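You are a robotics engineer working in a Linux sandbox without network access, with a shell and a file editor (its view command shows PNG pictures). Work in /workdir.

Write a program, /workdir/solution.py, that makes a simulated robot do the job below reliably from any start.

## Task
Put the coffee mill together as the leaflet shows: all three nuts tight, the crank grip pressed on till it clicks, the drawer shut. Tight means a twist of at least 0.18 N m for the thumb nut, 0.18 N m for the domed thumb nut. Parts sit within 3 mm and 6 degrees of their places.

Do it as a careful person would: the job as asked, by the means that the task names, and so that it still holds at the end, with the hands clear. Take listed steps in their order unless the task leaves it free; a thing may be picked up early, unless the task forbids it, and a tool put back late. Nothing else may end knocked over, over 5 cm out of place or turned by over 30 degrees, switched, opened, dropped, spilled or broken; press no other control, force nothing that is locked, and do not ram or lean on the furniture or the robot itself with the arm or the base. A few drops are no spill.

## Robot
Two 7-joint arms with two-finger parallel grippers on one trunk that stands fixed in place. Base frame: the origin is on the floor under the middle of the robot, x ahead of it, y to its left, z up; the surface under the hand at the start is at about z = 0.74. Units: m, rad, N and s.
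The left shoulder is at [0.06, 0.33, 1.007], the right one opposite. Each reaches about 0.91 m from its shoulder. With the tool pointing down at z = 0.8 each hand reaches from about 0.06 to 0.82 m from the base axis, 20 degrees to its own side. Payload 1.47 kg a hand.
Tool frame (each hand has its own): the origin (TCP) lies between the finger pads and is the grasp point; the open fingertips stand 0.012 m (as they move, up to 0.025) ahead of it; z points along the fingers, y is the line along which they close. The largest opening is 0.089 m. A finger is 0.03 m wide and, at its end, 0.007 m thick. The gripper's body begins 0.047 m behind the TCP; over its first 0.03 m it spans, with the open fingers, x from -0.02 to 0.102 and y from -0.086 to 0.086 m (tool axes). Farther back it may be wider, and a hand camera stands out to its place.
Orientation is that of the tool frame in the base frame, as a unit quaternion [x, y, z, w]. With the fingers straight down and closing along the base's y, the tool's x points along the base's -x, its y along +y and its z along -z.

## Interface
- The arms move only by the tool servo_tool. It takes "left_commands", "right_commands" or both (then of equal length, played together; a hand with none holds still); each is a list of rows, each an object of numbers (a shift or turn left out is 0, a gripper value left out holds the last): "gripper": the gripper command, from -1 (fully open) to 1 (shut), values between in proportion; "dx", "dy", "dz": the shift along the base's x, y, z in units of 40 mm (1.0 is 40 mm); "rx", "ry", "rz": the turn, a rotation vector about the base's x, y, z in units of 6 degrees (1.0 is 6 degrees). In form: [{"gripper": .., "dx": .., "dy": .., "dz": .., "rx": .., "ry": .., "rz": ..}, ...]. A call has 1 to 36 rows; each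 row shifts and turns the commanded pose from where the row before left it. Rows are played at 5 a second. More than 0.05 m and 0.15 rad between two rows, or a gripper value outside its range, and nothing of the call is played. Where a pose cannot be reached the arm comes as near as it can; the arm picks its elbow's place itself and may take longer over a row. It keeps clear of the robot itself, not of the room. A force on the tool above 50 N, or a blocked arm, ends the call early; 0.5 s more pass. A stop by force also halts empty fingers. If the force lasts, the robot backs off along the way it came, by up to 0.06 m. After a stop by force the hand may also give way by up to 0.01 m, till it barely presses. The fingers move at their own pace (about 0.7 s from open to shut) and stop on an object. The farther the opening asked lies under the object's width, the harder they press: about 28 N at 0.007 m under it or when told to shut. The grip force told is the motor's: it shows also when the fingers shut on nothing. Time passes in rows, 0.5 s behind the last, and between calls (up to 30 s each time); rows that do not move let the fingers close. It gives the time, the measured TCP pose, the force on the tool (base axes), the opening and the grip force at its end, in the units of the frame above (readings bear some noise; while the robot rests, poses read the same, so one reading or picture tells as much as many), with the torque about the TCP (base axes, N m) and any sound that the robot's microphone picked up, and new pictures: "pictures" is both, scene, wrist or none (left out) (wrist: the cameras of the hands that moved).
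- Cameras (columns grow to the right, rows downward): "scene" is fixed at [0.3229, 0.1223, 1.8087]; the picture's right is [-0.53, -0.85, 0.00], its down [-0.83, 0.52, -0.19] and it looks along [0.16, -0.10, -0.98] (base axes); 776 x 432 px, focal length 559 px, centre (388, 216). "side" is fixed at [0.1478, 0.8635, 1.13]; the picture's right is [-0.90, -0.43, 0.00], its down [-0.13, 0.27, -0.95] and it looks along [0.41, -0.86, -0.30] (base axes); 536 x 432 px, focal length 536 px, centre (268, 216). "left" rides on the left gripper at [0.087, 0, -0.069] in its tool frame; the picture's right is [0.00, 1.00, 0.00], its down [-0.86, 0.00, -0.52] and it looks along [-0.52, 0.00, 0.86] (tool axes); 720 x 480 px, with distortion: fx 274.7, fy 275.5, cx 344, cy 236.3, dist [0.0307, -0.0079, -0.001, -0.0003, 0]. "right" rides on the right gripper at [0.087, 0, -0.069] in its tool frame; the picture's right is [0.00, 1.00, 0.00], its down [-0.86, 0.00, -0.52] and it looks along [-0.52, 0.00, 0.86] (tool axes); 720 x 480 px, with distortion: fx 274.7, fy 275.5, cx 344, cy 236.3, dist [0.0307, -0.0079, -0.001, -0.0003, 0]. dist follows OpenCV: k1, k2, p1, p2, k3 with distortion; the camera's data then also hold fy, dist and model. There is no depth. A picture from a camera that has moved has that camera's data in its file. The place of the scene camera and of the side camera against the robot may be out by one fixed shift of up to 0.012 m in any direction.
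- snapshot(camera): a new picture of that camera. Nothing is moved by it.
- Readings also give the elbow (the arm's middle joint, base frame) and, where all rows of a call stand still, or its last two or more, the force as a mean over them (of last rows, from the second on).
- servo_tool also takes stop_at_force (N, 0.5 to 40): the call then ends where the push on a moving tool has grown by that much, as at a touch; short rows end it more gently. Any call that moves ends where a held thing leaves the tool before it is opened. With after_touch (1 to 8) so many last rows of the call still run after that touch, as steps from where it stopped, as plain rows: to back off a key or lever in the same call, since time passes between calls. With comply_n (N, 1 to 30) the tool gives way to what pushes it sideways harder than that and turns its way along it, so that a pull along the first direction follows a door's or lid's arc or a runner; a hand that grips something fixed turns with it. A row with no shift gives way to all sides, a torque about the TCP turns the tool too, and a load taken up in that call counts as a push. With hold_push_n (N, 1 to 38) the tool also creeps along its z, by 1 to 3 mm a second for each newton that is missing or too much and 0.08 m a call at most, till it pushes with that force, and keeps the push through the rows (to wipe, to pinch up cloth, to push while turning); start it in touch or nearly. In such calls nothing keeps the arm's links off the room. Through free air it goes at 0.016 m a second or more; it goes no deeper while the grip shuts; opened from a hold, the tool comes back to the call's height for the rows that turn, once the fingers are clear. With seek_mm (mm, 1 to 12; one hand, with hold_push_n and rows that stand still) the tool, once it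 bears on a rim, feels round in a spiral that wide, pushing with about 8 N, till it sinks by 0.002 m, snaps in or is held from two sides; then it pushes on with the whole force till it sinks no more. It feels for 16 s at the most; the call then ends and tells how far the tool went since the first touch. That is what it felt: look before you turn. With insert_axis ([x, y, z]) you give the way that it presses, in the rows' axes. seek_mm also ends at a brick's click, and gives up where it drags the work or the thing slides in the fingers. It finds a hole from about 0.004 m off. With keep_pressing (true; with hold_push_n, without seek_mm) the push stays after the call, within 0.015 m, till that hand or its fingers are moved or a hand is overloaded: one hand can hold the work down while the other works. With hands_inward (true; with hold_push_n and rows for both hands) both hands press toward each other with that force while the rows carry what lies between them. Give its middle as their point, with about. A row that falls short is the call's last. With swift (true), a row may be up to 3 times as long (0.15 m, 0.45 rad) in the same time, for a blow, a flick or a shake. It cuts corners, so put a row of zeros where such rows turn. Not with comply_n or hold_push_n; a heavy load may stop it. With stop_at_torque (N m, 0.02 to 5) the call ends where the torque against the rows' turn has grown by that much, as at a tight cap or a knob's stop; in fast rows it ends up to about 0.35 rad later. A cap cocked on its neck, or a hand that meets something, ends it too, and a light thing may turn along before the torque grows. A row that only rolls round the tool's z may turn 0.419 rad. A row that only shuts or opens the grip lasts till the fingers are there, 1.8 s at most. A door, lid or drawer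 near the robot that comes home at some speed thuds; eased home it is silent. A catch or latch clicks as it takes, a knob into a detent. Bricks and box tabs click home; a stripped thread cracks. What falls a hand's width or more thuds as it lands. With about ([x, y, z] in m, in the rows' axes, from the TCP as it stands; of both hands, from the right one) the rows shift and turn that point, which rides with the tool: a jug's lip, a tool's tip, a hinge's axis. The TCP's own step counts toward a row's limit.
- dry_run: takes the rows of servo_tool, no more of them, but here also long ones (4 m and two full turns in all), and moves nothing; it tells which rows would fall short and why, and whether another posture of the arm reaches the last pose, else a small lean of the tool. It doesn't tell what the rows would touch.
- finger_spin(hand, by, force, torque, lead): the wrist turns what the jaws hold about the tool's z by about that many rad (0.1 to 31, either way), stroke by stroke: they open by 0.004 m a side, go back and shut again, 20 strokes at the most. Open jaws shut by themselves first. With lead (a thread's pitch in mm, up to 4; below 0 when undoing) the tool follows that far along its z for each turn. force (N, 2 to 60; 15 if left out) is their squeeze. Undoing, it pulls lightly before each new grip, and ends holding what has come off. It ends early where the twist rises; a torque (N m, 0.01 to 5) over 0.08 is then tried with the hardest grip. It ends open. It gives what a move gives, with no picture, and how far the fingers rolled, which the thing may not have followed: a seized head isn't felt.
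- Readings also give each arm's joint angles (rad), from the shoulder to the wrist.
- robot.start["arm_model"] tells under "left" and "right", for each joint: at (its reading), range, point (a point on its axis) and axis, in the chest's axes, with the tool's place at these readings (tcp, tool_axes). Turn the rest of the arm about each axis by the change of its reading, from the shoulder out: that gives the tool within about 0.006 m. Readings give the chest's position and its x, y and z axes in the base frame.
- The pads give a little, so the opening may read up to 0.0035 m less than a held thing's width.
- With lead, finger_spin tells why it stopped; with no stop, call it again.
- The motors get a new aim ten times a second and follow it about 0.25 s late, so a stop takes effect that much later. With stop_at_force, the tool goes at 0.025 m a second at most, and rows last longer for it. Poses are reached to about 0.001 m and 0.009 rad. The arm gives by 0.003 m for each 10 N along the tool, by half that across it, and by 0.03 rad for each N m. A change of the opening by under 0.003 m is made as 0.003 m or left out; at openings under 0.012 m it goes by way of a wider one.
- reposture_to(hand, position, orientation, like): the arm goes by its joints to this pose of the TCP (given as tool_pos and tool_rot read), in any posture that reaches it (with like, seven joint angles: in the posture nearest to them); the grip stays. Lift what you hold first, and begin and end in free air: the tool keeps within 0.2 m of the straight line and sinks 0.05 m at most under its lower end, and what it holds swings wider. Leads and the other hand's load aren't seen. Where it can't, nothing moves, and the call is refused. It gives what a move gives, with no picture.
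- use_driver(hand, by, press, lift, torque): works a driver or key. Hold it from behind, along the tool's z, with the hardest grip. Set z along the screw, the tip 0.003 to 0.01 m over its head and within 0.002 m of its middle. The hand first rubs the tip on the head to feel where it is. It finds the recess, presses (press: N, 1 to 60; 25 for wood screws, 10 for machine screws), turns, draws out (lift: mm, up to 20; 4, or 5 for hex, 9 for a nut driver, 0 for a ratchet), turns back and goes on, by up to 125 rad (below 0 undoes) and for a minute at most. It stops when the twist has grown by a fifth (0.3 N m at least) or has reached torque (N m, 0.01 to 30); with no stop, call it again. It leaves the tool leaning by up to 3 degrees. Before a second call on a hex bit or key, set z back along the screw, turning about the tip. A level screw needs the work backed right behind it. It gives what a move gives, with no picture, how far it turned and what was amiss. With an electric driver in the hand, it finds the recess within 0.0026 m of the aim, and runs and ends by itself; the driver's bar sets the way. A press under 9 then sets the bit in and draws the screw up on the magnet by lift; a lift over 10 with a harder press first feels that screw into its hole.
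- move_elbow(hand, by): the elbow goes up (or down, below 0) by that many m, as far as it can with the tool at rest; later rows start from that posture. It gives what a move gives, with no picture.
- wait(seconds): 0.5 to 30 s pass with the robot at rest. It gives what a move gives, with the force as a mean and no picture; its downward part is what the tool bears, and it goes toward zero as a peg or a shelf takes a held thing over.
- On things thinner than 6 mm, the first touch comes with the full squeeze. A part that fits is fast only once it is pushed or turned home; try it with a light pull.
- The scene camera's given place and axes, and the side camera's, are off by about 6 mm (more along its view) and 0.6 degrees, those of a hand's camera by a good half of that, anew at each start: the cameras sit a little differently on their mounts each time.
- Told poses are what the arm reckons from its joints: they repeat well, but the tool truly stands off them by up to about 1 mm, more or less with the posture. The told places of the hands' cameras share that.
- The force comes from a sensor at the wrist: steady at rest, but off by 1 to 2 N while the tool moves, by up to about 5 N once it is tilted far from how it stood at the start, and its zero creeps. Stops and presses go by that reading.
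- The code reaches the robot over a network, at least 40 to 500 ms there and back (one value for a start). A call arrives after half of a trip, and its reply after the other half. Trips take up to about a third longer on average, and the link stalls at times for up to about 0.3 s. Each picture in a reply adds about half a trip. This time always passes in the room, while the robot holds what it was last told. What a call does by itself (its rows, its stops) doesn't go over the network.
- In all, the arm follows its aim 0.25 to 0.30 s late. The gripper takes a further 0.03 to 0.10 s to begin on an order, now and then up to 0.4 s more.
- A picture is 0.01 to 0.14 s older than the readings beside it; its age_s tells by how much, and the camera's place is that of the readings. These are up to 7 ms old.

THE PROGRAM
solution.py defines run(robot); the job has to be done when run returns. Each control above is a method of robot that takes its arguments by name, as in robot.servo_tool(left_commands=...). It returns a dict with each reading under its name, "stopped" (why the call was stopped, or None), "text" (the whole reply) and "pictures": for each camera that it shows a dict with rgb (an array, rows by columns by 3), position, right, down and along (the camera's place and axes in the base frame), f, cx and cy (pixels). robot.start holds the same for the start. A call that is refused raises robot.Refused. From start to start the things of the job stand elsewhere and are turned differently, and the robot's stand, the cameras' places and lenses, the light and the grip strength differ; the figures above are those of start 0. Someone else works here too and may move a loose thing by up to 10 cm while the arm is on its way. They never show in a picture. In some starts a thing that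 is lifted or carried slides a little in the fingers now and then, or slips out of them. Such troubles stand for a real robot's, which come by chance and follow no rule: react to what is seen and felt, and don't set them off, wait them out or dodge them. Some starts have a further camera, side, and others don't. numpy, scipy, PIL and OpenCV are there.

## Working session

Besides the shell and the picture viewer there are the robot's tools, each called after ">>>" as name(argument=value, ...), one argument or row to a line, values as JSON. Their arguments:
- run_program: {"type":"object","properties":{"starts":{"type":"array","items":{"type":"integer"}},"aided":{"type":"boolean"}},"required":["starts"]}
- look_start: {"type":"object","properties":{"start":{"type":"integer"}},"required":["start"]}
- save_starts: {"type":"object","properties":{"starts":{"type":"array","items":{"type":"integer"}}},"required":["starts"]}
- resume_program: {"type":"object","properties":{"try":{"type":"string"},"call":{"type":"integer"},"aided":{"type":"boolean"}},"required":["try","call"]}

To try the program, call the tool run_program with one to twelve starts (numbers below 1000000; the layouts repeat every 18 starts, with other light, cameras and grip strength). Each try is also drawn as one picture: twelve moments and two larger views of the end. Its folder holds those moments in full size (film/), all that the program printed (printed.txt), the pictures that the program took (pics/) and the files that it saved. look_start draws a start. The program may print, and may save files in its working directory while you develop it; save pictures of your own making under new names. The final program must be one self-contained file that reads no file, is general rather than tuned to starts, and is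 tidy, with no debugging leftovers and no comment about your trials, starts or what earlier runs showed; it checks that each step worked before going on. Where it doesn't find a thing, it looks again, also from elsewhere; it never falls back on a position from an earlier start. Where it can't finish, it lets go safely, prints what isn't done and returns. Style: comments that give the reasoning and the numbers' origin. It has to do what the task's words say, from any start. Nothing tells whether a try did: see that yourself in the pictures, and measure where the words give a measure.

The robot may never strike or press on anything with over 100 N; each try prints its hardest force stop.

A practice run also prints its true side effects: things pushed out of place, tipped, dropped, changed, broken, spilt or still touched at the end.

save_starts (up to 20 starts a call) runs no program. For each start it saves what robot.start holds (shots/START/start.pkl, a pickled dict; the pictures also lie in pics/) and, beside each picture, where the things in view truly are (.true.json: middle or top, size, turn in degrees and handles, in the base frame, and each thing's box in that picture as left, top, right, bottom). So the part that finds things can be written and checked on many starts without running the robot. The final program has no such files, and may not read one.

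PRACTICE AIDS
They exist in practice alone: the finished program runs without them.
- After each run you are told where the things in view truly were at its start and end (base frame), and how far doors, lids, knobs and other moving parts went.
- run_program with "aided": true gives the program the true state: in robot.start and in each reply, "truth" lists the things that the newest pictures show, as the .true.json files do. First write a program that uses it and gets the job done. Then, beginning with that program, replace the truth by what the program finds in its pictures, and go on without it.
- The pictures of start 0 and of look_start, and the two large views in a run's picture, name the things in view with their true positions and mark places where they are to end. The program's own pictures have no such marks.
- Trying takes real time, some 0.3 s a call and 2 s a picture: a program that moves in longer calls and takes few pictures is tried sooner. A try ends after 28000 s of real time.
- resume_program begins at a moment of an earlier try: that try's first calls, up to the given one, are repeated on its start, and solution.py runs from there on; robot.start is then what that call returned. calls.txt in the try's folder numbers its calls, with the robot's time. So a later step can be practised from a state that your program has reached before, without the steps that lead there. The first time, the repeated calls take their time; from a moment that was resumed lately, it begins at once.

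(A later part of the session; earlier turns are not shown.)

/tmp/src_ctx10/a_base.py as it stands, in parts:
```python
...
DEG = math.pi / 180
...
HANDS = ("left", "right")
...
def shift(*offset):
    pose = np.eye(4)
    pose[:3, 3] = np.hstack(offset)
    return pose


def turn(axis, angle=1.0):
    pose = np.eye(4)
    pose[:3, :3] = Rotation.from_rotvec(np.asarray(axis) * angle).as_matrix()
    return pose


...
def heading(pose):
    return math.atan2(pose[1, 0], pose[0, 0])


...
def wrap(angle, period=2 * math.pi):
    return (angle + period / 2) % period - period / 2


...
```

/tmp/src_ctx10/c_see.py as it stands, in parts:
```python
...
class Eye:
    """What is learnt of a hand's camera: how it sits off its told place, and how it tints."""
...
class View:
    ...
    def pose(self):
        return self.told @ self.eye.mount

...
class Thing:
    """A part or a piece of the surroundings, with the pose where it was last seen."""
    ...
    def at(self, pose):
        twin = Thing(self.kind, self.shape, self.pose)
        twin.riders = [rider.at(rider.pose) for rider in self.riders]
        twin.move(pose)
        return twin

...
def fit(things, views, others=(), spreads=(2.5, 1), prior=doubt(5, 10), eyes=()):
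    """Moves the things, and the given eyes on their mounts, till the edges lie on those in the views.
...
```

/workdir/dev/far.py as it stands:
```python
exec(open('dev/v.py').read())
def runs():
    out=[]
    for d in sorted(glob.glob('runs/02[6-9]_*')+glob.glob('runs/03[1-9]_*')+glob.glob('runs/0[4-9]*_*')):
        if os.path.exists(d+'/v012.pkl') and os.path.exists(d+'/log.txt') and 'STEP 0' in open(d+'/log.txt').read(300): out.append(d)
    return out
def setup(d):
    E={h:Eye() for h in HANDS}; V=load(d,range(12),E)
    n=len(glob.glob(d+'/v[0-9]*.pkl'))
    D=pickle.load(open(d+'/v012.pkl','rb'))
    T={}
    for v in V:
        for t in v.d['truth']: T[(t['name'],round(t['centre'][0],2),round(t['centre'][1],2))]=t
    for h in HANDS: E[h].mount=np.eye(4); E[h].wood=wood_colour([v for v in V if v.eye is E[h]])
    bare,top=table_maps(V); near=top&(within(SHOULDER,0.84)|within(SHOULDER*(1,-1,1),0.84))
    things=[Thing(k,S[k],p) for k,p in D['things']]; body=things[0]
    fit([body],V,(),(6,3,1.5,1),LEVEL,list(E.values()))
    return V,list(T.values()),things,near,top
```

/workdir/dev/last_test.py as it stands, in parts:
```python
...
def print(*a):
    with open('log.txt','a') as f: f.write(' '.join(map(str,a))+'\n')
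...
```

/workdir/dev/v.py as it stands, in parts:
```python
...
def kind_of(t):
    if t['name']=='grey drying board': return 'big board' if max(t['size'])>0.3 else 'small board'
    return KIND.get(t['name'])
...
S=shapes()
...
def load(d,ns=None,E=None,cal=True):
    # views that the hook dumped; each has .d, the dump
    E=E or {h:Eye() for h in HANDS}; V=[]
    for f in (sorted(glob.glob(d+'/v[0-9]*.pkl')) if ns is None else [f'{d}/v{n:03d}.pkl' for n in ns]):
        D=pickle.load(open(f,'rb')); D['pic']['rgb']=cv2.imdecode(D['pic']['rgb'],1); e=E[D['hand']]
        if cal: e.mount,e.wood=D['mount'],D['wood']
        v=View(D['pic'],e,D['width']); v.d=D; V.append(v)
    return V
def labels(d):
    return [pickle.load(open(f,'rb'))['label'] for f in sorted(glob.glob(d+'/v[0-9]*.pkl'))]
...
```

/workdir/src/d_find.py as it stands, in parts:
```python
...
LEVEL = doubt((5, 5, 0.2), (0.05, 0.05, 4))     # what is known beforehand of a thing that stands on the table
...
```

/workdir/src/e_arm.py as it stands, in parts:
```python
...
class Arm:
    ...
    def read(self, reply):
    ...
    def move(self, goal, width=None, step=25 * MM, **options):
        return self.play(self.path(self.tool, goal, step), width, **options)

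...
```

```bash
cd /workdir; cat src/i_job.py
```

```text
# ---------------------------------------------------------------- putting the mill together

# For each part, in mm: the height of its seat in the mill, how far above that it first meets the mill, and
# how far above it the part is let go. Nuts rest on their threads, and the grip on its catch; ring, bush and
# washer are guided by then and drop the last bit, which keeps the fingers off the mill.
SEATS = {"spindle": (64, 8, 0), "ring": (72, 14, 7), "hopper": (86, 59.5, 0), "nut": (91, 11, 6),
         "bush": (134, 49.5, 4), "washer": (146, 37.5, 2), "crank": (154, 29.5, 0), "dome": (172, 11.5, 6),
         "grip": (157.2, 15.8, 2)}
TIGHT = 0.27        # N m: half as much again as the task asks, and under the 0.3 at which the pads slip
SNUG = 0.12         # N m: above the drag of a nut that still runs freely
LIGHT_PUSH = {"hold_push_n": 3, "insert_axis": [0, 0, -1]}


def sideways(spin=0.0, *offset):
    """A step of the tool: a turn about the vertical, and a shift."""
    return np.r_[np.hstack(offset) if offset else np.zeros(3), 0, 0, spin]


class Job(Handler):
    """The leaflet's steps."""

    def part(self, kind):
        return next(part for part in self.mill.riders if part.kind == kind)

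    def site_gaps(self, poses, part):
        """How far a part keeps from the body's base, 145 mm square, at each pose of that."""
        return norm((np.abs(placed(np.linalg.inv(poses), part.skin[:60])[..., :2]) - 0.0725).clip(0)).min(-1)

    def site_costs(self, poses):
        """How well each pose of the body suits the work.

        The left hand turns all three nuts. With the body turned 141 degrees from that arm's bearing,
        each stud leaves it the widest swing, the slot faces it, and the crank points between the arms.
        """
        middles = poses[:, :2, 3]
        bearings = np.arctan2(*(middles - self.left.shoulder[:2]).T[::-1])
        askew = wrap(np.arctan2(poses[:, 1, 0], poses[:, 0, 0]) - bearings + 141 * DEG)
        left, right = (norm(middles - arm.shoulder[:2]) for arm in self.arms)
        # A part that is closer than 12 mm is moved aside first, which caps its cost.
        return (askew / (20 * DEG)) ** 4 + ((left - 0.53) / 0.08) ** 4 + (right / 0.66) ** 12 \
            + sum((0.035 / self.site_gaps(poses, part).clip(12 * MM)) ** 2 for part in self.loose())

    def site(self):
        """The best pose for the body: off the boards, well on the table, and where wood shows or is only hidden."""
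        body, wood = self.mill, self.bare.copy()
        for thing in (body, *self.loose()):
            wood |= within(thing.middle, thing.shape.radius + 0.02)
        free = (self.relief(body, *self.loose()).heights(MAP, 3) < TABLE + MM) \
            & (ndimage.distance_transform_edt(self.top) * MAP_CELL > 0.02)
        places = MAP[::3, ::3][(free & within(self.left.shoulder, 0.64) & within(self.right.shoulder, 0.75))[::3, ::3]]
        poses = np.array([shift(place) @ turn(Z, math.atan2(*(place - self.left.shoulder)[1::-1]) + angle * DEG)
                          for place in places for angle in range(-161, -120, 10)] + [body.pose])
        sole = placed(poses, grid(*[np.linspace(-0.075, 0.075, 12)] * 2, [0]).reshape(-1, 3))
        cells = ((sole - MAP[0, 0]) / MAP_CELL + 0.5).astype(int)[..., :2].clip(0, np.array(free.shape) - 1).T
        clear, unseen = free[tuple(cells)].all(0), (~wood[tuple(cells)]).mean(0)
        costs = np.where(clear, self.site_costs(poses) + 100 * unseen, np.inf)
        costs[-1] = self.site_costs(poses[-1:])[0] - 2      # it stays unless another pose is clearly better
        return poses[costs.argmin()]

    def place_body(self):
        self.empty_hands()
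        if self.setbacks:       # something may have come to lie on the site
            self.survey()
        body = self.mill
        self.orient_mill()
        for _ in range(6):
            self.reserved = site = self.site()
            if np.array_equal(site, body.pose):
                return
            crowd = [part for part in self.loose() if self.site_gaps(site, part) < 12 * MM]
            if crowd:
                self.clear_away(crowd[0])
                continue
            grasps, relief = Grasps(body), self.relief(body)
            self.bare |= within(body.middle, 0.11)
            self.carry_over(body, grasps, *(Holds(self.arms, grasps, [pose], relief) for pose in (body.pose, site)))
            self.orient_mill()
        raise Trouble("the body doesn't come to stand as it should")

    def sight(self, arm, base):
        """One picture that shows both how the part sits in the hand and where its base stands."""
        view, guess, others = arm.check_hold(), base.at(base.pose), self.others(base)
        fit([guess], [view], others, (2.5, 1.2, 0.7), doubt((2, 2, 0.3), (0.1, 0.1, 1 if base is self.mill else 4)))
        if match(guess, [view], others) < FAINT:
            raise Trouble(f"the {base.kind} is no longer where it was")
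        base.move(guess.pose)

    def line_up(self, arm, base, seat, height):
        """Brings the held part to a height above its seat, which is given in the base's frame."""
        self.travel(arm, raised(base.pose @ seat, height) @ arm.grasp)
        self.sight(arm, base)
        if arm.lower(raised(base.pose @ seat, height) @ arm.grasp) > 3 * MM:
            raise Trouble(f"something is in the way of the {arm.part.kind}")
        self.sight(arm, base)
        arm.settle(raised(base.pose @ seat, height) @ arm.grasp)

    def wriggle(self, arm, centre, turns, radius):
        """Turns the held part step by step under a light push, with a small circle at each step. True if it sinks."""
        part, height = arm.part, arm.part.pose[2, 3]
        for angle in turns:
            hub = part.pose[:3, 3]
            ways = np.diff([hub, *(centre + radius * around[:3, 0] for around in headings(60)), centre], axis=0)
            arm.send([sideways(angle * DEG / len(ways), way[:2], 0) for way in ways],
                     about=(hub - arm.tool[:3, 3]).tolist(), **LIGHT_PUSH)
            if part.pose[2, 3] < height - 3 * MM:
                return True
        return False

    def work_in(self, arm, pose):
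        """Lowers the held part to the pose, feeling for the way where it catches. True if it gets there."""
        part, centre = arm.part, pose[:3, 3]

        def left():
            return part.pose[2, 3] - centre[2]

        for _ in range(4):
            # What is set on its seat goes on till it touches, as it may have slid in the fingers.
            beyond = 0 if part.kind in ("ring", "bush", "washer") else 12 * MM
            arm.feel(raised(arm.tool, -left() - beyond), step=2 * MM)
            stuck = left()
            if stuck < 2.5 * MM:
                return True
            # The crank must find the flats of the hexagon, 60 degrees apart, and the hopper's holes the studs.
            if part.kind == "crank" and stuck < 20 * MM:
                if not self.wriggle(arm, centre, [-6] * 5 + [6] * 11, 0.8 * MM):
                    self.wriggle(arm, centre, [-6] * 12, 1.5 * MM)
            if part.kind == "hopper" and stuck < 20 * MM:
                self.wriggle(arm, centre, [-1.2] * 2 + [1.2] * 4 + [-1.2] * 2, 0.8 * MM)
            if left() > stuck - 2 * MM:
                arm.send([np.zeros(6)] * 3, seek_mm=4, **LIGHT_PUSH)
            if left() > stuck - 1.5 * MM:
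                break
        return False

    def follow_crank(self, views):
        """Finds where the crank points by now: it turns freely with the spindle."""
        crank = self.part("crank")
        others = self.others(crank)
        _, turned = best_first(best_shift(crank.at(crank.pose @ around), views, others, 2, np.zeros((1, 3)))
                               for around in headings(4))[0]
        fitted = [(weight * fit([guess], views, others, prior=doubt(1, (0.3, 0.3, 4))), guess)
                  for weight, guess in ((1.5, crank.at(crank.pose)), (1, turned))]
        crank.move(best_first(fitted)[0][1].pose)

    def is_seated(self, part, base, seat, slack=0.0):
        """Looks whether the part is at its seat, or up to the slack above it, and notes it if so."""
        drawer = part.kind == "drawer"      # only its front shows, and the slot keeps it level
        sides = [heading(base.pose) - angle * DEG for angle in (55, 125) if drawer]
        views = self.locate_mill(self.look_round(part.at(base.pose @ seat), 2, sides, part))
        if part.kind in ("dome", "grip"):
            self.follow_crank(views)
        goal, others = base.pose @ seat, self.others(part)
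        guesses = [part.at(raised(goal, height)) for height in {0, slack / 2, slack}]
        prior = doubt((3, 3, 0.5), 0.3) if drawer else doubt(3, 4)
        _, guess = best_first((fit([guess], views, others, (2.5, 1.2, 0.7), prior), guess) for guess in guesses)[0]
        off = difference(guess.pose, goal)
        # It can't truly be below its seat, so on that side the fit may be further off.
        seated = match(guess, views, others) > FAINT and norm(off[:2]) < 3 * MM \
            and -5 * MM < off[2] < slack + 3 * MM and norm(off[3:5]) < 6 * DEG
        self.note(part, seated)
        if seated:      # only the crank is free to stand otherwise than its seat
            part.move(raised(goal, slack) @ turn(Z, off[5] * (part.kind == "crank")))
        return seated

    def note(self, part, mounted):
        for group in (self.things, self.mill.riders):
            if part in group:
                group.remove(part)
        (self.mill.riders if mounted else self.things).append(part)

    def point_crank(self, arm, crank, lead=0.0):
        """Turns the crank, and the spindle with it, to point as in the leaflet: to the right of the drawer."""
        pose, angle = crank.pose, wrap(heading(self.mill.pose) - heading(crank.pose))
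        count = int(abs(angle) / (3 * DEG)) + 1
        arm.send([sideways((angle + lead) / count)] * count, about=(pose[:3, 3] - arm.tool[:3, 3]).tolist())
        crank.move(pose @ turn(Z, angle))

    def mount(self, part, base, seat):
        """Brings a part from the table to its seat."""
        _, entry, release = np.array(SEATS[part.kind]) * MM
        arm, goal, opening = self.fetch(part, raised(base.pose @ seat, release), 38 * DEG * (part.kind == "crank"))
        target = inverse(base.pose) @ goal
        for _ in range(3):
            self.line_up(arm, base, target, entry - release + 8 * MM)
            if self.work_in(arm, base.pose @ target):
                break
        else:
            raise Trouble(f"the {part.kind} doesn't go on")
        if part.kind == "crank":
            self.point_crank(arm, part)
        arm.let_go(opening)

    def install(self, part, x=0.0, y=0.0):
        """Fits a part x and y mm off the axis of the mill or, for the grip, of the crank's hub, and makes it fast."""
        base = self.part("crank") if part.kind == "grip" else self.mill
        height, _, release = np.array(SEATS[part.kind]) * MM
        seat = shift(x * MM, y * MM, TABLE + height - base.pose[2, 3])
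        finish = {"nut": self.fasten, "dome": self.fasten, "grip": self.press_grip}.get(part.kind)
        slack = release if finish else 0
        if not self.setbacks or self.left.part or self.right.part or not self.is_seated(part, base, seat, slack):
            self.mount(part, base, seat)
            if not self.is_seated(part, base, seat, slack):
                raise Trouble(f"the {part.kind} doesn't sit in its place")
        if finish:
            finish(part)
            if not self.is_seated(part, base, seat):
                raise Trouble(f"the {part.kind} isn't down on its seat")

    def descend(self, arm, goal, width, alone=True):
        """Takes an empty hand down to a tight spot."""
        self.travel(arm, goal, width, alone)
        if arm.lower(goal) > 3 * MM:
            raise Trouble(f"something is in the way of the {arm.name} hand")
        arm.settle(goal)

    def swing_round(self, nut, hindrance=None):
        """The left tool's pose at the start of a stroke on the nut, and the angle that it may turn from there."""
        arm, axis = self.left, np.r_[nut.pose[:2, 3], TABLE + SEATS[nut.kind][0] * MM]
        behind = math.atan2(*(axis - arm.shoulder)[1::-1]) + 180 * DEG
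        # The fingertips reach down to 6 mm above the seat: they hold the knurl all along its way.
        tools = np.array([raised(shift(axis), 6 * MM + finger_reach(0.025)) @ pointing(behind + angle * DEG)
                          for angle in range(-160, 161, 5)])
        able = (strain(arm, tools) < np.inf) & (hand_clearance(arm, tools, self.relief(nut), 0.034, 0.025) > 2.5 * MM)
        if hindrance:
            able &= hindrance.gap(placed(tools, hand_points(0.034, 0.025)), hindrance.WIDE) > 5 * MM
        runs, _ = ndimage.label(able)
        run = np.flatnonzero(runs == np.bincount(runs, able).argmax())
        if not able.any() or len(run) < 8:
            raise Trouble(f"the left hand has no room to turn the {nut.kind}")
        spare = max(len(run) - 25, 0) // 2      # 120 degrees a stroke are enough
        return tools[run[-1 - spare]], (len(run) - 1 - 2 * spare) * 5 * DEG

    def screw(self, nut, hindrance=None):
        """Turns a nut down, stroke by stroke, till the wrist feels it tight."""
        arm = self.left
        start, stroke = self.swing_round(nut, hindrance)
        self.descend(arm, start, 0.034, alone=not hindrance)
        count, rest, snug = math.ceil(stroke / (22 * DEG)), arm.torque[2], False
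        arm.grip(0)
        for _ in range(round(12 * 2 * math.pi / stroke)):       # the threads are six turns long
            if not arm.holds(nut.kind):
                raise Trouble(f"the fingers missed the {nut.kind}")
            if snug:
                # The twist grows by up to 0.035 N m a degree, too fast for a stop that comes 0.25 s late.
                twist = 0
                for _ in range(int(stroke / (2 * DEG))):
                    arm.send([sideways(-2 * DEG)])
                    twist = max(twist, arm.torque[2] - rest)
                    if twist > TIGHT:
                        break
                if twist > 0.85 * TIGHT:        # a weak grip slips a little sooner
                    break
                snug = twist > SNUG
            else:       # the pitch is 1 mm
                snug = arm.send([sideways(-stroke / count, 0, 0, -stroke / count / (2 * math.pi) * MM)] * count,
                                stop_at_torque=SNUG)
            # Each stroke starts at the same place, so the mill slides onto the hand's axis and stays there.
            back = sideways(wrap(yaw(start) - yaw(arm.tool)), start[:3, 3] - arm.tool[:3, 3])
            arm.send([np.zeros(6)] + [back / count] * count + [np.zeros(6)] * 2, [0.034] * (count + 2) + [0])
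        else:
            raise Trouble(f"the {nut.kind} doesn't get tight")
        arm.grip(0.034)
        nut.move(shift(nut.pose[:2, 3], TABLE + SEATS[nut.kind][0] * MM))

    def fork_crank(self):
        """Puts the right hand's fingers to both sides of the crank's end, nearly level to leave the left hand room."""
        arm, crank, relief = self.right, self.part("crank"), self.relief()
        pin = carry(crank.pose, np.array([THROW, 0, 17]) * MM)
        tools = np.array([shift(pin) @ pointing(heading(crank.pose) + skew * DEG, tilt * DEG) @ shift(0, 0, -0.012)
                          for skew in range(-45, 46, 15) for tilt in (55, 65, 75)])
        costs = strain(arm, tools) + crowding(hand_clearance(arm, tools, relief, 0.03, 0.013)) \
            + 6 * (1 + dot(tools[:, :3, 2], crank.pose[:3, 0])) - 15 * tools[:, 2, 2] + self.whim(len(tools))
        self.park(self.left)
        for fork in tools[np.argsort(costs)[:np.isfinite(costs).sum()]]:
            if arm.reaches(sum(self.route(arm, arm.tool, fork, relief), []) + [fork]):
                self.descend(arm, fork, 0.03)
                arm.grip(0)
                if not 3 * MM < arm.width < 22 * MM:        # the pin is 6.6 mm thick, the disc under it 19.2
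                    raise Trouble("the fingers missed the crank's end")
                # The crank has to sink freely under the nut, so it gets 2 mm of play a side, or 1.4 degrees.
                arm.grip(arm.width + 4 * MM)
                return self.point_crank(arm, crank, 1.4 * DEG)
        raise Trouble("the right hand can't hold the crank")

    def fasten(self, nut):
        """Screws a nut tight. The spindle would turn along with the domed one, so the crank is held meanwhile."""
        if nut.kind == "nut":
            return self.screw(nut)
        self.fork_crank()
        self.screw(nut, Relief([carry(self.right.tool, hand_points(0.023, 0.023))]))
        self.park(self.left)
        self.right.grip(0.034)

    def handiest(self, tools, opening=0):
        """The arm and the one of the tool poses that suit it best, with the fingers shut or at an opening."""
        relief, above = self.relief(), raised(tools, 10 * MM)
        costs = np.array([strain(arm, tools) + crowding(hand_clearance(arm, above, relief, opening, opening))
                          for arm in self.arms]) + self.whim((2, len(tools)))
        if costs.min() == np.inf:
            raise Trouble("no hand has room there")
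        return self.arms[cheapest(costs)[0]], tools[cheapest(costs)[1]]

    def press_grip(self, grip):
        """Presses on the grip's top with shut fingers, as it would slide between the pads, till it clicks."""
        top = carry(grip.pose, grip.shape.high[2] * Z)
        arm, tool = self.handiest(np.array([raised(shift(top), finger_reach(0)) @ around @ DOWN
                                            for around in headings(15)]))
        self.descend(arm, raised(tool, 6 * MM), 0)
        if not arm.feel(raised(tool, -6 * MM), step=2 * MM):
            raise Trouble("the fingers missed the grip")
        for force in (12, 20, 27, 33, 38):
            if not self.clicked():
                arm.send([np.zeros(6)] * 12, hold_push_n=force)
        arm.rise(30 * MM)
        if not self.clicked():
            raise Trouble("the grip doesn't click")

    def clicked(self):
        return any(sound in arm.heard for arm in self.arms for sound in ("snap", "click"))

    def insert_drawer(self, drawer):
        """Slides the drawer half-way in, 5 mm above the slot's floor: as far as the fingers on its wall allow."""
        outside, halfway = shift(0, -0.145, 0.018), shift(0, -0.068, 0.018)
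        arm, _, opening = self.fetch(drawer, self.mill.pose @ halfway)
        self.travel(arm, self.mill.pose @ outside @ arm.grasp)
        arm.check_hold()
        if arm.lower(self.mill.pose @ outside @ arm.grasp) > 3 * MM:
            raise Trouble("something is in the way of the drawer")
        # The camera now faces away from the mill, so the slot is felt for; it has under 1 mm of play a side.
        lift = 0
        for aside in (0, -1, 1, -2, 2, -3, 3, -4, 4):
            slot = self.mill.pose @ shift(aside * MM, 0, lift)
            start, end = slot @ outside @ arm.grasp, slot @ halfway @ arm.grasp
            arm.settle(start)
            arm.feel(end, step=3 * MM)
            if norm(difference(end, arm.tool)[:3]) < 12 * MM:
                break
            # The wall comes after 17 mm. A stop within 10 is the base's edge: the drawer hangs low in the fingers.
            if norm(difference(start, arm.tool)[:3]) < 10 * MM:
                lift = min(lift + 3 * MM, 9 * MM)
            arm.move(start, step=10 * MM)
        else:
            raise Trouble("the drawer doesn't go into its slot")
        if not arm.feel(raised(arm.tool, -12 * MM), 2.5, 1.5 * MM):
            arm.move(start, step=10 * MM)
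            raise Trouble("the slot's floor isn't under the drawer")
        arm.let_go(opening)
        self.note(drawer, True)
        arm.rise(40 * MM)

    def install_drawer(self, drawer):
        """Puts the drawer in and pushes its knob. There is no catch, and the mill itself slides at about 10 N."""
        seat = shift(0, -0.0212, 0.013)
        if drawer in self.mill.riders and self.setbacks % 2 == 0:   # pushing hasn't helped; is it still in the slot?
            self.locate(drawer)
            off = (inverse(self.mill.pose @ seat) @ drawer.pose)[:2, 3]
            self.note(drawer, abs(off[0]) < 10 * MM and abs(off[1]) < 0.1)
        if drawer not in self.mill.riders:
            self.insert_drawer(drawer)
        # Half-way in, the drawer may hang with its knob 14 mm low. So the fingers' leading corner starts
        # 23 mm above the table, and rises on its way. With the drawer shut the TCP is 110 mm from the axis.
        arm, tool = self.handiest(np.array([self.mill.pose @ shift(0, -0.18, 0.041) @ pointing(90 * DEG, tilt * DEG)
                                            for tilt in (-20, -25)]))
        inward = self.mill.pose[:3, 1]
        self.descend(arm, tool, 0)
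        arm.feel(shift(0.078 * inward + 12 * MM * Z) @ tool, 5, 1.5 * MM)
        arm.move(shift(-0.03 * inward) @ arm.tool, step=10 * MM)
        pushed = drawer.pose
        drawer.move(self.mill.pose @ seat)
        if not self.is_seated(drawer, self.mill, seat):
            drawer.move(pushed)
            self.note(drawer, True)
            raise Trouble("the drawer isn't shut")

    def right_spindle(self):
        """Pressing the grip tips the spindle towards it within its play. A pinch on the domed nut stands it up."""
        self.follow_crank(self.locate_mill(self.look_round(self.mill)))
        # It has 0.8 mm of play in the hopper's hub and 1 mm at its foot, so the pinch is 2 mm beyond the axis.
        knurl = self.mill.pose @ shift(-2 * MM, 0, (SEATS["dome"][0] + 7) * MM + finger_reach(0.025))
        arm, tool = self.handiest(np.array([knurl @ pointing(side * 90 * DEG) for side in (-1, 1)]), 0.042)
        self.descend(arm, tool, 0.042)
        arm.grip(0)
        if not arm.holds("dome"):
            raise Trouble("the fingers missed the dome")
        self.point_crank(arm, self.part("crank"))
        arm.grip(0.042)

    def steps(self):
        """The steps in the leaflet's order: what each is called, and the call that does it."""
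        yield "find the parts", self.survey
        yield "stand the body ready", self.place_body
        for kind in ("spindle", "ring", "hopper"):
            yield f"fit the {kind}", self.install, self.loose(kind)[0]
        for nut, side in zip(self.loose("nut"), (1, -1)):
            yield "screw a thumb nut on", self.install, nut, side * STUD, side * STUD
        for kind in ("bush", "washer", "crank", "dome"):
            yield f"fit the {kind}", self.install, self.loose(kind)[0]
        for arm in self.arms:
            arm.heard = ""      # from here on a click is the grip's
        yield "press the grip on", self.install, self.loose("grip")[0], THROW
        yield "put the drawer in", self.install_drawer, self.loose("drawer")[0]
        yield "stand the spindle upright", self.right_spindle


def run(robot):
    job = Job(robot)
    for name, *call in job.steps():
        try:
            job.persist(*call)
        except Trouble as trouble:
            print(f"Not done: {name} ({trouble}), and any step after that.")
            break
    else:
        print("The mill is put together.")
    try:
        job.persist(job.finish)
    except Trouble:
        print("The hands couldn't be brought clear.")
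```

```bash
cd /workdir; cat src/a_base.py src/b_shapes.py; cat dev/v.py dev/mk.sh; nproc
```

```text
"""Puts the coffee mill together with two arms, by sight and touch."""
import contextlib
import copy
import functools
import itertools
import math

import cv2
import numpy as np
from scipy import ndimage
from scipy.linalg import block_diag
from scipy.spatial.transform import Rotation

MM = 0.001
DEG = math.pi / 180
X, Y, Z = np.eye(3)
TABLE = 0.74                # height of the table top, from the task
HANDS = ("left", "right")


# ---------------------------------------------------------------- poses
# A pose is a 4 x 4 matrix that takes points of a part or a tool to the base frame.

def shift(*offset):
    pose = np.eye(4)
    pose[:3, 3] = np.hstack(offset)
    return pose


def turn(axis, angle=1.0):
    pose = np.eye(4)
    pose[:3, :3] = Rotation.from_rotvec(np.asarray(axis) * angle).as_matrix()
    return pose


def raised(pose, height):
    return shift(0, 0, height) @ pose


def inverse(pose):
    back = np.eye(4)
    back[:3, :3] = pose[:3, :3].T
    back[:3, 3] = -pose[:3, 3] @ pose[:3, :3]
    return back


def carry(pose, points):
    return points @ pose[:3, :3].T + pose[:3, 3]


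def nudged(pose, step):
    """The pose shifted by step[:3] and turned about its own origin by step[3:], in base axes."""
    return shift(pose[:3, 3] + step[:3]) @ turn(step[3:]) @ shift(-pose[:3, 3]) @ pose


def difference(pose, start):
    """The step that nudges start to pose."""
    return np.r_[pose[:3, 3] - start[:3, 3],
                 Rotation.from_matrix(pose[:3, :3] @ start[:3, :3].T).as_rotvec()]


def heading(pose):
    return math.atan2(pose[1, 0], pose[0, 0])


def lean(pose):
    return math.acos(np.clip(pose[2, 2], -1, 1))


def levelled(pose):
    """The like pose that stands flat on the table."""
    return shift(pose[:2, 3], TABLE) @ turn(Z, heading(pose))


def wrap(angle, period=2 * math.pi):
    return (angle + period / 2) % period - period / 2


def dot(a, b):
    return (a * b).sum(-1)


def norm(vectors):
    return np.linalg.norm(vectors, axis=-1)


def unit(vectors):
    return vectors / (norm(vectors)[..., None] + 1e-12)


def grid(*axes):
    return np.stack(np.meshgrid(*axes, indexing="ij"), -1)


# ---------------------------------------------------------------- shapes

class Solid:
    """An outline swept round a rectangle, all in mm.

    The outline lists (distance outside the rectangle, height) from the bottom up; core is the
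    rectangle's half size. A core of nothing gives a turned part, a distance of 0 a sharp box.
    A solid without material is a hole in the solids before it.
    """

    def __init__(self, material, outline, core=(0, 0), at=(0, 0, 0), about=(0, 0, 0)):
        self.material = material
        self.outline = np.array(outline, float) * MM
        self.core = np.array(core, float) * MM
        self.pose = shift(np.array(at) * MM) @ turn(about, DEG)

    def holds(self, points):
        local = carry(inverse(self.pose), points)
        out = np.abs(local[..., :2]) - self.core
        distance = norm(np.maximum(out, 0)) + np.minimum(out.max(-1), 0)
        return distance < np.interp(local[..., 2], *self.outline.T[::-1], left=-1, right=-1)

    def edges(self, spacing):
        """Rows of (point, tangent, face normal, next face normal).

        Creases have no normals, as they show from every side. The other rows lie on a round
        flank, and show only where it turns away from the camera.
        """
        rows, nothing = [], np.zeros(3)
        angles = (np.arange(48) + 0.5) * 7.5 * DEG

        def outward(angle):
            return np.array([math.cos(angle), math.sin(angle), 0])

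        def rim(angle, distance, height):
            way = outward(angle)
            corner = np.sign(way) * np.r_[self.core + min(distance, 0), 0]
            return corner + max(distance, 0) * way + height * Z

        def line(a, b, normals=(nothing, nothing)):
            count = max(1, round(norm(b - a) / spacing))
            if norm(b - a) > 1e-5:
                rows.extend([a + (b - a) * (k + 0.5) / count, unit(b - a), *normals] for k in range(count))

        def normal(angle, slope):
            return slope[1] * outward(angle) - slope[0] * Z

        slopes = unit(np.diff(self.outline, axis=0))
        for k, (distance, height) in enumerate(self.outline):
            # A bend of under 36 degrees is rounded off on the real part, so it counts as a flank too.
            rounded = 0 < k < len(slopes) and slopes[k - 1] @ slopes[k] > math.cos(36 * DEG)
            count = 4 * max(2, round(distance * math.pi / 2 / spacing))
            for start in np.arange(count) * 2 * math.pi / count:
                a, middle, b = start + np.array([1e-6, 0.5, 1 - 1e-6]) * 2 * math.pi / count
                line(rim(a - 1e-5, distance, height), rim(a, distance, height))
                normals = [normal(middle, slope) for slope in slopes[k - 1:k + 1]] if rounded else [nothing] * 2
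                if distance > 0:
                    rows.append([rim(middle, distance, height), outward(middle + 90 * DEG), *normals])
        for low, high in zip(self.outline, self.outline[1:]):
            if max(low[0], high[0]) <= 0:
                for angle in angles[6::12]:
                    line(rim(angle, *low), rim(angle, *high))
            elif high[1] - low[1] > 0.3 * MM:
                for angle in angles:
                    normals = [normal(angle + side * 3.75 * DEG, high - low) for side in (-1, 1)]
                    line(rim(angle, *low), rim(angle, *high), normals)
        rows = np.array(rows) @ self.pose[:3, :3].T
        rows[:, 0] += self.pose[:3, 3]
        return rows


class Shape:
    """A thing's geometry: its edges, a sample of its coloured surface and a grid of distances."""

    def __init__(self, cell, solids, turned=False):
        self.cell, self.turned = cell * MM, turned
        edges = np.vstack([solid.edges(1.5 * self.cell) for solid in solids])
        self.low, self.high = edges[:, 0].min(0), edges[:, 0].max(0)
        self.middle, self.radius = (self.low + self.high) / 2, norm(self.high - self.low) / 2
        self.origin = self.low - 11.5 * self.cell
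        cells = grid(*(np.arange(a, b + 12 * self.cell, self.cell) for a, b in zip(self.origin, self.high)))
        owner = np.zeros(cells.shape[:3], int)
        for number, solid in enumerate(solids, 1):
            owner[solid.holds(cells)] = number if solid.material else 0
        outside, inside = (ndimage.distance_transform_edt(mask) for mask in (owner == 0, owner > 0))
        self.distances = (np.where(owner, 0.5 - inside, outside - 0.5) * self.cell).astype(np.float32)
        slope = np.stack(np.gradient(ndimage.gaussian_filter(self.distances, 0.8)), -1)

        self.edges = edges[np.abs(self.distance(edges[:, 0])) < 1.3 * self.cell]
        self.edge_out = unit(slope[self.index(self.edges[:, 0])])
        self.surface = cells[inside == 1]
        self.flip = shift(2 * self.middle) @ turn(Y, 180 * DEG)
        skin = np.argwhere(inside == 1)
        skin = tuple(skin[np.random.default_rng(0).permutation(len(skin))[:3000]].T)
        self.skin_out = unit(slope[skin])
        self.skin = cells[skin] + self.skin_out * self.cell / 2
        self.materials = np.array([solids[number - 1].material for number in owner[skin]])

    def index(self, points):
        cells = ((points - self.origin) / self.cell + 0.5).astype(np.int32)
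        return tuple(cells[..., axis].clip(0, size - 1) for axis, size in enumerate(self.distances.shape))

    def distance(self, points):
        """How far the points lie outside the shape; under 0 inside, and no more than the grid's rim."""
        return self.distances[self.index(points)]


def rod(material, radius, bottom, top, x=0, y=0):
    return Solid(material, [(radius, bottom), (radius, top)], at=(x, y, 0))


def box(material, half_x, half_y, bottom, top, x=0, y=0):
    return Solid(material, [(0, bottom), (0, top)], (half_x, half_y), (x, y, 0))


STUD = 52.3         # mm from the mill's axis along x and y, for both studs
THROW = 85          # mm from the crank's hub to its pin
BOARD = 8           # mm, the thickness of the drying boards


def make_shapes():
    """The parts as measured in close pictures; z is up as they sit in the mill."""
    studs = [(STUD, STUD), (-STUD, -STUD)]
    return {
        "body": Shape(1.5, [
            Solid("walnut", [(4, 0), (4, 11), (2, 13)], (68.5, 68.5)),
            box("walnut", 62.5, 62.5, 13, 62.5), box(None, 45, 56.5, 13, 62.5, y=-6),
            box("walnut", 68.2, 68.2, 62.5, 86), rod(None, 26, 72, 86), rod(None, 21.3, 62.5, 72),
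            box("iron", 21.3, 3.2, 64, 72), rod("iron", 11.7, 64, 72), rod(None, 5, 64, 72),
            *(rod("steel", 2.8, 86, 102, *stud) for stud in studs)]),
        "spindle": Shape(0.8, [
            rod("steel", 4, 0, 8), Solid("steel", [(16, 8), (16, 11.5), (8, 28)]),
            rod("steel", 4.6, 28, 91), rod("steel", 4.4, 91, 107.5), rod("steel", 3, 107.5, 119.5)], True),
        "ring": Shape(0.8, [rod("ceramic", 24.8, 0, 24), rod(None, 20.3, 0, 24)], True),
        "hopper": Shape(1.2, [
            Solid("red", [(7.2, 0), (7.2, 4.7)], (57, 57)), *(rod(None, 3.5, 0, 4.7, *stud) for stud in studs),
            Solid("red", [(29.3, 4.7), (29.6, 15), (36.3, 25), (40.6, 48)]),
            Solid(None, [(24.5, 0), (26, 14), (33.3, 24), (38.6, 48)]),
            box("iron", 38, 3.8, 42, 46.5), rod("iron", 10.8, 38, 48), rod(None, 5.4, 38, 48)]),
        "nut": Shape(0.6, [rod("brass", 7.4, 0, 4.9), rod("brass", 12.5, 4.9, 15.7), rod(None, 3.3, 0, 15.7)], True),
        "bush": Shape(0.6, [rod("white", 8.8, 0, 11.7), rod(None, 5.5, 0, 11.7)], True),
        "washer": Shape(0.6, [rod("black", 19, 0, 7.8), rod(None, 5.5, 0, 7.8)], True),
        "crank": Shape(0.7, [
            rod("steel", 10.8, 0, 17.3), box("steel", 33, 5.6, 0.5, 4.7, x=43), rod("steel", 9.6, 0.5, 4.7, x=THROW),
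            rod("steel", 3.3, 4.7, 19, x=THROW), rod(None, 4.4, 0, 17.3)]),
        "dome": Shape(0.6, [
            rod("steel", 7.8, 0, 4.9), Solid("steel", [(12.4, 4.9), (12.4, 16), (8, 21.2)]),
            rod(None, 3.9, 0, 12)], True),
        "grip": Shape(0.7, [
            Solid("beech", [(9.7, 0), (9.7, 7.2), (15, 16.4), (15, 26.4), (9, 33.5)]), rod(None, 3.4, 0, 15)], True),
        "drawer": Shape(1.2, [
            box("beech", 43.6, 54.2, 0, 37.8, y=11.2), box(None, 40.4, 52.6, 2.5, 37.8, y=9.6),
            box("walnut", 50.8, 2.8, 0.3, 47.5, y=-45.8),
            Solid("brass", [(4.5, 0), (4.5, 8), (9, 11), (9, 18)], at=(0, -49, 24.8), about=(90, 0, 0))]),
        "big board": Shape(2, [
            Solid("grey", [(12, 0), (12, BOARD)], (83, 158)), rod("grey", 16, 8, 17, -55, 122),
            rod(None, 4.5, 8, 17, -55, 122), *(box("grey", 18, 3, 8, 15, -60, y) for y in (-124, -44))]),
        "small board": Shape(2, [Solid("grey", [(12, 0), (12, BOARD)], (83, 88))]),
        "leaflet": Shape(5, [
            Solid("paper", [(0, -5), (0, 0)], (210, 148.5), (0, 67, 132.5), (63, 0, 0))]),
    }
import sys,glob,pickle,time,os
sys.path.insert(0,'/workdir/dev')
from data import *
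for f in sorted(glob.glob('/workdir/src/[a-z]_*.py')): exec(compile(open(f).read(),f,'exec'))
KIND={'coffee mill body':'body','burr spindle':'spindle','ring burr':'ring','red hopper':'hopper','white bush':'bush','thrust washer':'washer','crank':'crank','grounds drawer':'drawer','thumb nut':'nut','domed thumb nut':'dome','crank grip':'grip','coffee mill leaflet':'leaflet'}
def kind_of(t):
    if t['name']=='grey drying board': return 'big board' if max(t['size'])>0.3 else 'small board'
    return KIND.get(t['name'])
def eyes_of(s,cal=True):
    E={}
    for h in HANDS:
        E[h]=Eye(); f=fixof(s,h)
        if cal and f is not None: E[h].mount=shift(f[:3])@turn(f[3:])
    return E
def loadview(f,E):
    pic,tr,last=pickle.load(open(f,'rb'))
    h=min(HANDS,key=lambda h:norm(np.array(last[h+'_tool_pos'])-pic['position']))
    v=View(pic,E[h],last[h+'_gripper_width']); v.hand=h; v.truth=tr; v.last=last; v.name=os.path.basename(f)[:-4]; return v
def survey(s,E): return [loadview(f'{folder(s)}/s{k}_{h}.pkl',E) for k in (0,1,3,4) for h in HANDS]
def setwood(E,V):
    for h in HANDS:
        px=np.vstack([v.light[~v.outside&~v.fingers][::7] for v in V if v.eye is E[h]])
        m=(px[:,0]>1.3*px[:,1])&(px[:,1]>1.4*px[:,2])&(px[:,0]<3*px[:,1])
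        E[h].wood=np.median(px[m],0).astype(np.float32)
def draw(v,things,c=None,half=None,out=400,others=(),gam=0.42):
    c=v.project(things[0].middle) if c is None else c
    half=half or max(14,things[0].shape.radius*1.15*v.focal[0]/carry(inverse(v.pose),things[0].middle)[2])
    sc=out/(2*half); M=np.array([[sc,0,out/2-sc*c[0]],[0,sc,out/2-sc*c[1]]])
    im=cv2.warpAffine(((v.light/v.eye.wood*[0.5,0.3,0.13]*1.2).clip(0,1)**gam*255).astype(np.uint8)[:,:,::-1].copy(),M,(out,out),flags=cv2.INTER_CUBIC)
    for t in things:
        p,n=visible_edges(v,t,[o for o in (*things,*others) if o is not t],2)
        for q in v.project(p)@M[:,:2].T+M[:,2]: cv2.circle(im,(int(q[0]*16),int(q[1]*16)),10,(0,255,0),-1,cv2.LINE_AA,4)
    return im
def stack(ims,cols):
    H=max(i.shape[0] for i in ims);W=max(i.shape[1] for i in ims)
    ims=[cv2.copyMakeBorder(i,0,H-i.shape[0]+2,0,W-i.shape[1]+2,0) for i in ims]
    while len(ims)%cols: ims.append(ims[0]*0)
    return np.vstack([np.hstack(ims[i:i+cols]) for i in range(0,len(ims),cols)])
def truepose(t,shape):
    k=kind_of(t); R=turn(Z,t['yaw']*DEG)
    if k=='leaflet': return shift(t['centre'][:2],TABLE)@R@shift(0,-0.0965,0)
    if 'board' in k:
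        if (t['size'][0]>t['size'][1]): R=R@turn(Z,90*DEG)
        return shift(t['centre'][:2],TABLE)@R
    return shift(t['centre'])@R@shift(-shape.middle)
def shapes():
    src=open('/workdir/src/b_shapes.py').read(); f='/tmp/shapes.pkl'
    if os.path.exists(f):
        a,b=pickle.load(open(f,'rb'))
        if a==src:
            S={}
            for k,d in b.items(): S[k]=Shape.__new__(Shape); S[k].__dict__=d
            return S
    S=make_shapes(); pickle.dump((src,{k:s.__dict__ for k,s in S.items()}),open(f,'wb')); return S
S=shapes()
def closeups(s,E,t):
    n=t['name'].replace(' ','_'); fs=sorted(glob.glob(f"{folder(s)}/c_{n}_*_[01].pkl"))
    fs=[f for f in fs if os.path.basename(f)[len(n)+3:].split('_')[0].lstrip('-').isdigit() and abs(int(os.path.basename(f)[len(n)+3:].split('_')[0])-t['centre'][1]*1000)<2]
    return [loadview(f,E) for f in fs]
def true_thing(t,V):
    # the truth gives no direction of tilt: try some
    k=kind_of(t); sh=S[k]; th=Thing(k,sh,truepose(t,sh))
    if t['tilt']>1 and 'board' not in k:
        best=None
        for a in np.arange(0,360,15 if t['tilt']<170 else 360)*DEG:
            R=turn([math.cos(a),math.sin(a),0],t['tilt']*DEG); R=R@turn(Z,t['yaw']*DEG); R=R@turn(Z,wrap(t['yaw']*DEG-heading(R)))
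            c=th.at(shift(t['centre'])@R@shift(-sh.middle)); sc=[]
            for v in V:
                p,n=visible_edges(v,c)
                if len(p)>8: sc.append(edge_offsets(v,p,n,1.5)[1].mean())
            if sc and (best is None or np.mean(sc)>best[0]): best=(np.mean(sc),c)
        th=best[1]
    return th
def perr(k,a,b):
    sh=S[k]; d=norm(carry(a,sh.middle)-carry(b,sh.middle))*1000
    if sh.turned:
        c=a[:3,2]@b[:3,2]; c=abs(c) if k in('ring','washer','bush') else c
        return d,math.acos(min(1,c))/DEG
    return d,min(norm(difference(a@turn(Z,q),b)[3:])/DEG for q in ((0,np.pi) if k in('hopper','small board') else (0,)))
def edge_offsets(v,p,n,spread):
    o,c=edges_across(v,p,n,int(2.5*spread)+1); m=c*np.exp(-0.5*(o/spread)**2); b=np.arange(len(p)),m.argmax(1); return o[b],m[b]
def level(th,z):
    p=th.pose; th.pose=shift(p[0,3],p[1,3],z)@turn(Z,heading(p))
def rundir(n):
    return sorted(glob.glob(f'/workdir/runs/{n}*'))[-1]
def load(d,ns=None,E=None,cal=True):
    # views that the hook dumped; each has .d, the dump
    E=E or {h:Eye() for h in HANDS}; V=[]
    for f in (sorted(glob.glob(d+'/v[0-9]*.pkl')) if ns is None else [f'{d}/v{n:03d}.pkl' for n in ns]):
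        D=pickle.load(open(f,'rb')); D['pic']['rgb']=cv2.imdecode(D['pic']['rgb'],1); e=E[D['hand']]
        if cal: e.mount,e.wood=D['mount'],D['wood']
        v=View(D['pic'],e,D['width']); v.d=D; V.append(v)
    return V
def labels(d):
    return [pickle.load(open(f,'rb'))['label'] for f in sorted(glob.glob(d+'/v[0-9]*.pkl'))]
def raw(v): return v.d['pic']['rgb'][:,:,::-1]
def tr_of(d): return pickle.load(open(d+'/truth.pkl','rb'))
def terr(th,T):
    c=[t for t in T if kind_of(t)==th.kind]
    if not c: return None,None
    t=min(c,key=lambda t:norm(th.middle-t['centre']))
    if th.kind=='leaflet': return t,(norm(th.pose[:2,3]-truepose(t,th.shape)[:2,3])*1000,wrap(heading(th.pose)/DEG-t['yaw'],360))
    d=norm((th.middle-t['centre'])*(1,1,'board' not in th.kind))*1000
    if th.shape.turned:
        l=lean(th.pose)/DEG; l=min(l,180-l) if th.kind in('ring','washer','bush') else l
        return t,(d,l-t['tilt'])
    return t,(d,wrap(heading(th.pose)/DEG-t['yaw'],90 if 'board' in th.kind else 180 if th.kind=='hopper' else 360))
RUN26=sorted(glob.glob('/workdir/runs/026_*'),key=lambda d:int(d.split('start')[1]))
cd /workdir
if [ "$1" = final ]; then cat src/*.py > solution.py; else cat src/*.py dev/hook.py dev/${1:-trace}.py > solution.py; fi
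python -c "import ast;ast.parse(open('/workdir/solution.py').read())"; wc -l solution.py
2
```

```bash
cd /workdir; ls runs | tail -70 | tr '\n' ' '; echo; ls runs/040_start90 | head -30; cat dev/par.sh; python - <<'E'
exec(open('dev/far.py').read())
R=runs(); print(len(R),R)
print(labels(R[-1])[:40])
E
```

```text
026_start4 026_start5 026_start6 026_start7 026_start8 026_start9 027_start0 027_start1 027_start3 028_start0 028_start1 028_start10 028_start3 029_start18 029_start20 029_start21 029_start23 029_start24 029_start27 029_start28 029_start32 030_start27 031_start40 031_start42 031_start43 031_start44 031_start47 031_start48 031_start49 031_start51 031_start52 031_start53 032_start53 033_start58 033_start61 033_start62 033_start65 033_start66 033_start69 033_start70 034_start65 035_start72 035_start73 035_start74 035_start77 035_start78 035_start81 035_start86 035_start89 036_start100 036_start101 036_start93 036_start94 036_start97 037_start102 037_start103 037_start105 037_start106 037_start98 038_start86 039_start107 039_start92 039_start95 039_start96 039_start99 040_start104 040_start119 040_start121 040_start90 040_start91 
calls.txt
film
film.png
pics
printed.txt
solution.py
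export OMP_NUM_THREADS=1 OPENBLAS_NUM_THREADS=1
f=$1; shift; python $f 0 "$@" > /tmp/o0.txt 2>&1 & python $f 1 "$@" > /tmp/o1.txt 2>&1; wait; cat /tmp/o0.txt /tmp/o1.txt
40 ['runs/027_start0', 'runs/027_start1', 'runs/027_start3', 'runs/028_start0', 'runs/028_start1', 'runs/028_start10', 'runs/028_start3', 'runs/029_start18', 'runs/029_start20', 'runs/029_start21', 'runs/029_start23', 'runs/029_start24', 'runs/029_start27', 'runs/029_start28', 'runs/029_start32', 'runs/031_start40', 'runs/031_start42', 'runs/031_start43', 'runs/031_start44', 'runs/031_start47', 'runs/031_start48', 'runs/031_start49', 'runs/031_start51', 'runs/031_start52', 'runs/031_start53', 'runs/033_start58', 'runs/033_start61', 'runs/033_start62', 'runs/033_start65', 'runs/033_start66', 'runs/033_start69', 'runs/033_start70', 'runs/035_start72', 'runs/035_start73', 'runs/035_start74', 'runs/035_start77', 'runs/035_start78', 'runs/035_start81', 'runs/035_start86', 'runs/035_start89']
[('survey', None), ('survey', None), ('survey', None), ('survey', None), ('survey', None), ('survey', None), ('survey', None), ('survey', None), ('survey', None), ('survey', None), ('survey', None), ('survey', None), ('locate', 'spindle'), ('locate', 'spindle'), ('locate', 'spindle'), ('locate', 'dome'), ('locate', 'dome'), ('locate', 'dome'), ('locate', 'nut'), ('locate', 'nut'), ('locate', 'nut'), ('locate', 'bush'), ('locate', 'bush'), ('locate', 'bush'), ('orient', None), ('orient', None), ('pick', 'body'), ('put', None), ('orient', None), ('orient', None), ('locate', 'spindle'), ('locate', 'spindle'), ('locate', 'spindle'), ('pick', 'spindle'), ('sight', 'body'), ('sight', 'body'), ('seated', 'spindle'), ('seated', 'spindle'), ('locate', 'ring'), ('locate', 'ring')]
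```

```bash
cd /workdir; cat > /tmp/q1.py <<'E'
exec(open('/workdir/dev/far.py').read())
cv2.setNumThreads(1)
me=int(sys.argv[1])
def four(body,V,o):
    out=[]
    for q in range(4):
        g=body.at(body.pose@turn(Z,q*90*DEG)); out.append(fit([g],V,o,(2.5,1.5,0.8),LEVEL))
    return np.array(out)
for d in runs()[me::2]:
    try:
        L=labels(d); E={h:Eye() for h in HANDS}
        k=[i for i,l in enumerate(L) if l[0]=='orient']
        V=load(d,range(12),E); C=load(d,k[:2],E)
        D=C[0].d; things=[Thing(a,S[a],p) for a,p in D['things']]; body=things[0]
        T=[t for v in V+C for t in v.d['truth'] if kind_of(t)=='body'][0]
        err=wrap(heading(body.pose)/DEG-T['yaw'],360)
        body.move(shift(body.pose[:3,3])@turn(Z,heading(body.pose)-round(err/90)*90*DEG))
        t0=time.time(); a=four(body,V,()); t1=time.time()-t0; b=four(body,C,things[1:])
        print(d[5:].ljust(13),'err %4.0f'%err,'far',a.round(0),'%.2f'%(max(a[0],a[2])/max(a[1],a[3])),'close',b.round(0),'%.2f'%(max(b[0],b[2])/max(b[1],b[3])),'%.1fs'%t1,flush=True)
    except Exception as e: print(d,'ERR',repr(e)[:100],flush=True)
E
time sh dev/par.sh /tmp/q1.py
```

```text
027_start0    err    0 far [453. 315. 443. 305.] 1.44 close [288. 252. 281. 255.] 1.13 1.0s
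027_start3    err    1 far [67.  0.  0.  0.] 26953.99 close [299. 266. 289. 265.] 1.12 1.0s
028_start1    err  180 far [185.  15. 171.  67.] 2.77 close [369. 323. 364. 316.] 1.14 0.9s
028_start3    err    1 far [78.  0.  0.  1.] 79.88 close [320. 272. 306. 269.] 1.18 1.0s
029_start20   err   -0 far [643. 509. 644. 502.] 1.26 close [332. 284. 332. 289.] 1.15 0.9s
029_start23   err   -0 far [763. 674. 746. 647.] 1.13 close [372. 337. 372. 335.] 1.10 0.8s
029_start27   err   -0 far [943. 813. 954. 841.] 1.13 close [353. 307. 351. 312.] 1.13 0.9s
029_start32   err  180 far [524. 392. 556. 419.] 1.33 close [322. 260. 306. 259.] 1.24 1.0s
031_start42   err   -0 far [589. 526. 595. 490.] 1.13 close [315. 272. 301. 260.] 1.16 0.8s
031_start44   err   -0 far [504. 344. 475. 354.] 1.42 close [364. 331. 363. 330.] 1.10 0.9s
031_start48   err  180 far [253. 158. 253. 157.] 1.60 close [352. 296. 357. 295.] 1.21 1.0s
031_start51   err  180 far [699. 565. 703. 594.] 1.18 close [327. 284. 316. 280.] 1.15 0.9s
031_start53   err   -1 far [631. 561. 616. 519.] 1.12 close [225. 181. 214. 172.] 1.24 0.9s
033_start61   err  180 far [472. 326. 423. 363.] 1.30 close [296. 240. 286. 249.] 1.19 0.9s
033_start65   err    0 far [637. 477. 629. 485.] 1.31 close [367. 317. 363. 314.] 1.16 0.9s
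033_start69   err   -0 far [775. 590. 756. 631.] 1.23 close [358. 313. 356. 311.] 1.14 0.9s
035_start72   err    0 far [212.  59. 195.  67.] 3.18 close [261. 224. 254. 223.] 1.16 1.0s
035_start74   err   -0 far [693. 570. 671. 564.] 1.22 close [335. 282. 331. 277.] 1.19 1.0s
035_start78   err    0 far [585. 479. 557. 448.] 1.22 close [388. 344. 372. 331.] 1.13 0.9s
035_start86   err   -0 far [773. 620. 769. 639.] 1.21 close [327. 283. 325. 279.] 1.16 1.0s
027_start1    err  180 far [203.  45. 190.  75.] 2.72 close [358. 310. 359. 314.] 1.14 0.9s
028_start0    err -180 far [505. 325. 469. 322.] 1.55 close [269. 239. 259. 237.] 1.12 1.0s
028_start10   err    0 far [266. 138. 282. 138.] 2.04 close [380. 327. 374. 327.] 1.16 1.1s
029_start18   err    0 far [206.  60. 193.  63.] 3.26 close [367. 325. 370. 321.] 1.14 1.0s
029_start21   err    0 far [0. 0. 0. 0.] 8024193973028097.00 close [274. 248. 275. 249.] 1.10 1.0s
029_start24   err -180 far [435. 354. 427. 327.] 1.23 close [288. 251. 273. 236.] 1.15 0.9s
029_start28   err    0 far [616. 466. 606. 456.] 1.32 close [405. 356. 403. 357.] 1.13 1.1s
031_start40   err -180 far [354. 213. 359. 260.] 1.38 close [275. 238. 279. 238.] 1.17 0.8s
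031_start43   err   -0 far [0. 0. 0. 0.] 491272000466.46 close [350. 294. 337. 304.] 1.15 0.9s
031_start47   err  180 far [438. 287. 433. 288.] 1.52 close [338. 302. 340. 301.] 1.13 0.9s
031_start49   err   -0 far [515. 439. 537. 420.] 1.22 close [368. 322. 358. 321.] 1.14 1.0s
031_start52   err    0 far [27.  0. 12.  0.] 18204801.65 close [275. 237. 265. 239.] 1.15 0.9s
033_start58   err -180 far [523. 353. 506. 417.] 1.25 close [377. 318. 378. 334.] 1.13 0.8s
033_start62   err   -0 far [751. 565. 713. 579.] 1.30 close [329. 290. 324. 287.] 1.13 1.0s
033_start66   err    0 far [754. 612. 744. 601.] 1.23 close [344. 298. 333. 296.] 1.15 1.0s
033_start70   err   -0 far [494. 381. 478. 405.] 1.22 close [363. 317. 356. 314.] 1.14 0.9s
035_start73   err  180 far [626. 434. 611. 478.] 1.31 close [388. 334. 381. 333.] 1.16 0.9s
035_start77   err   90 far [625. 528. 603. 477.] 1.18 close [416. 364. 413. 357.] 1.14 0.9s
035_start81   err  180 far [424. 319. 453. 359.] 1.26 close [338. 292. 334. 295.] 1.15 0.9s
035_start89   err   -1 far [496. 401. 523. 384.] 1.30 close [341. 283. 325. 274.] 1.20 0.9s
real	0m35.161s
user	1m3.959s
sys	0m2.011s
```

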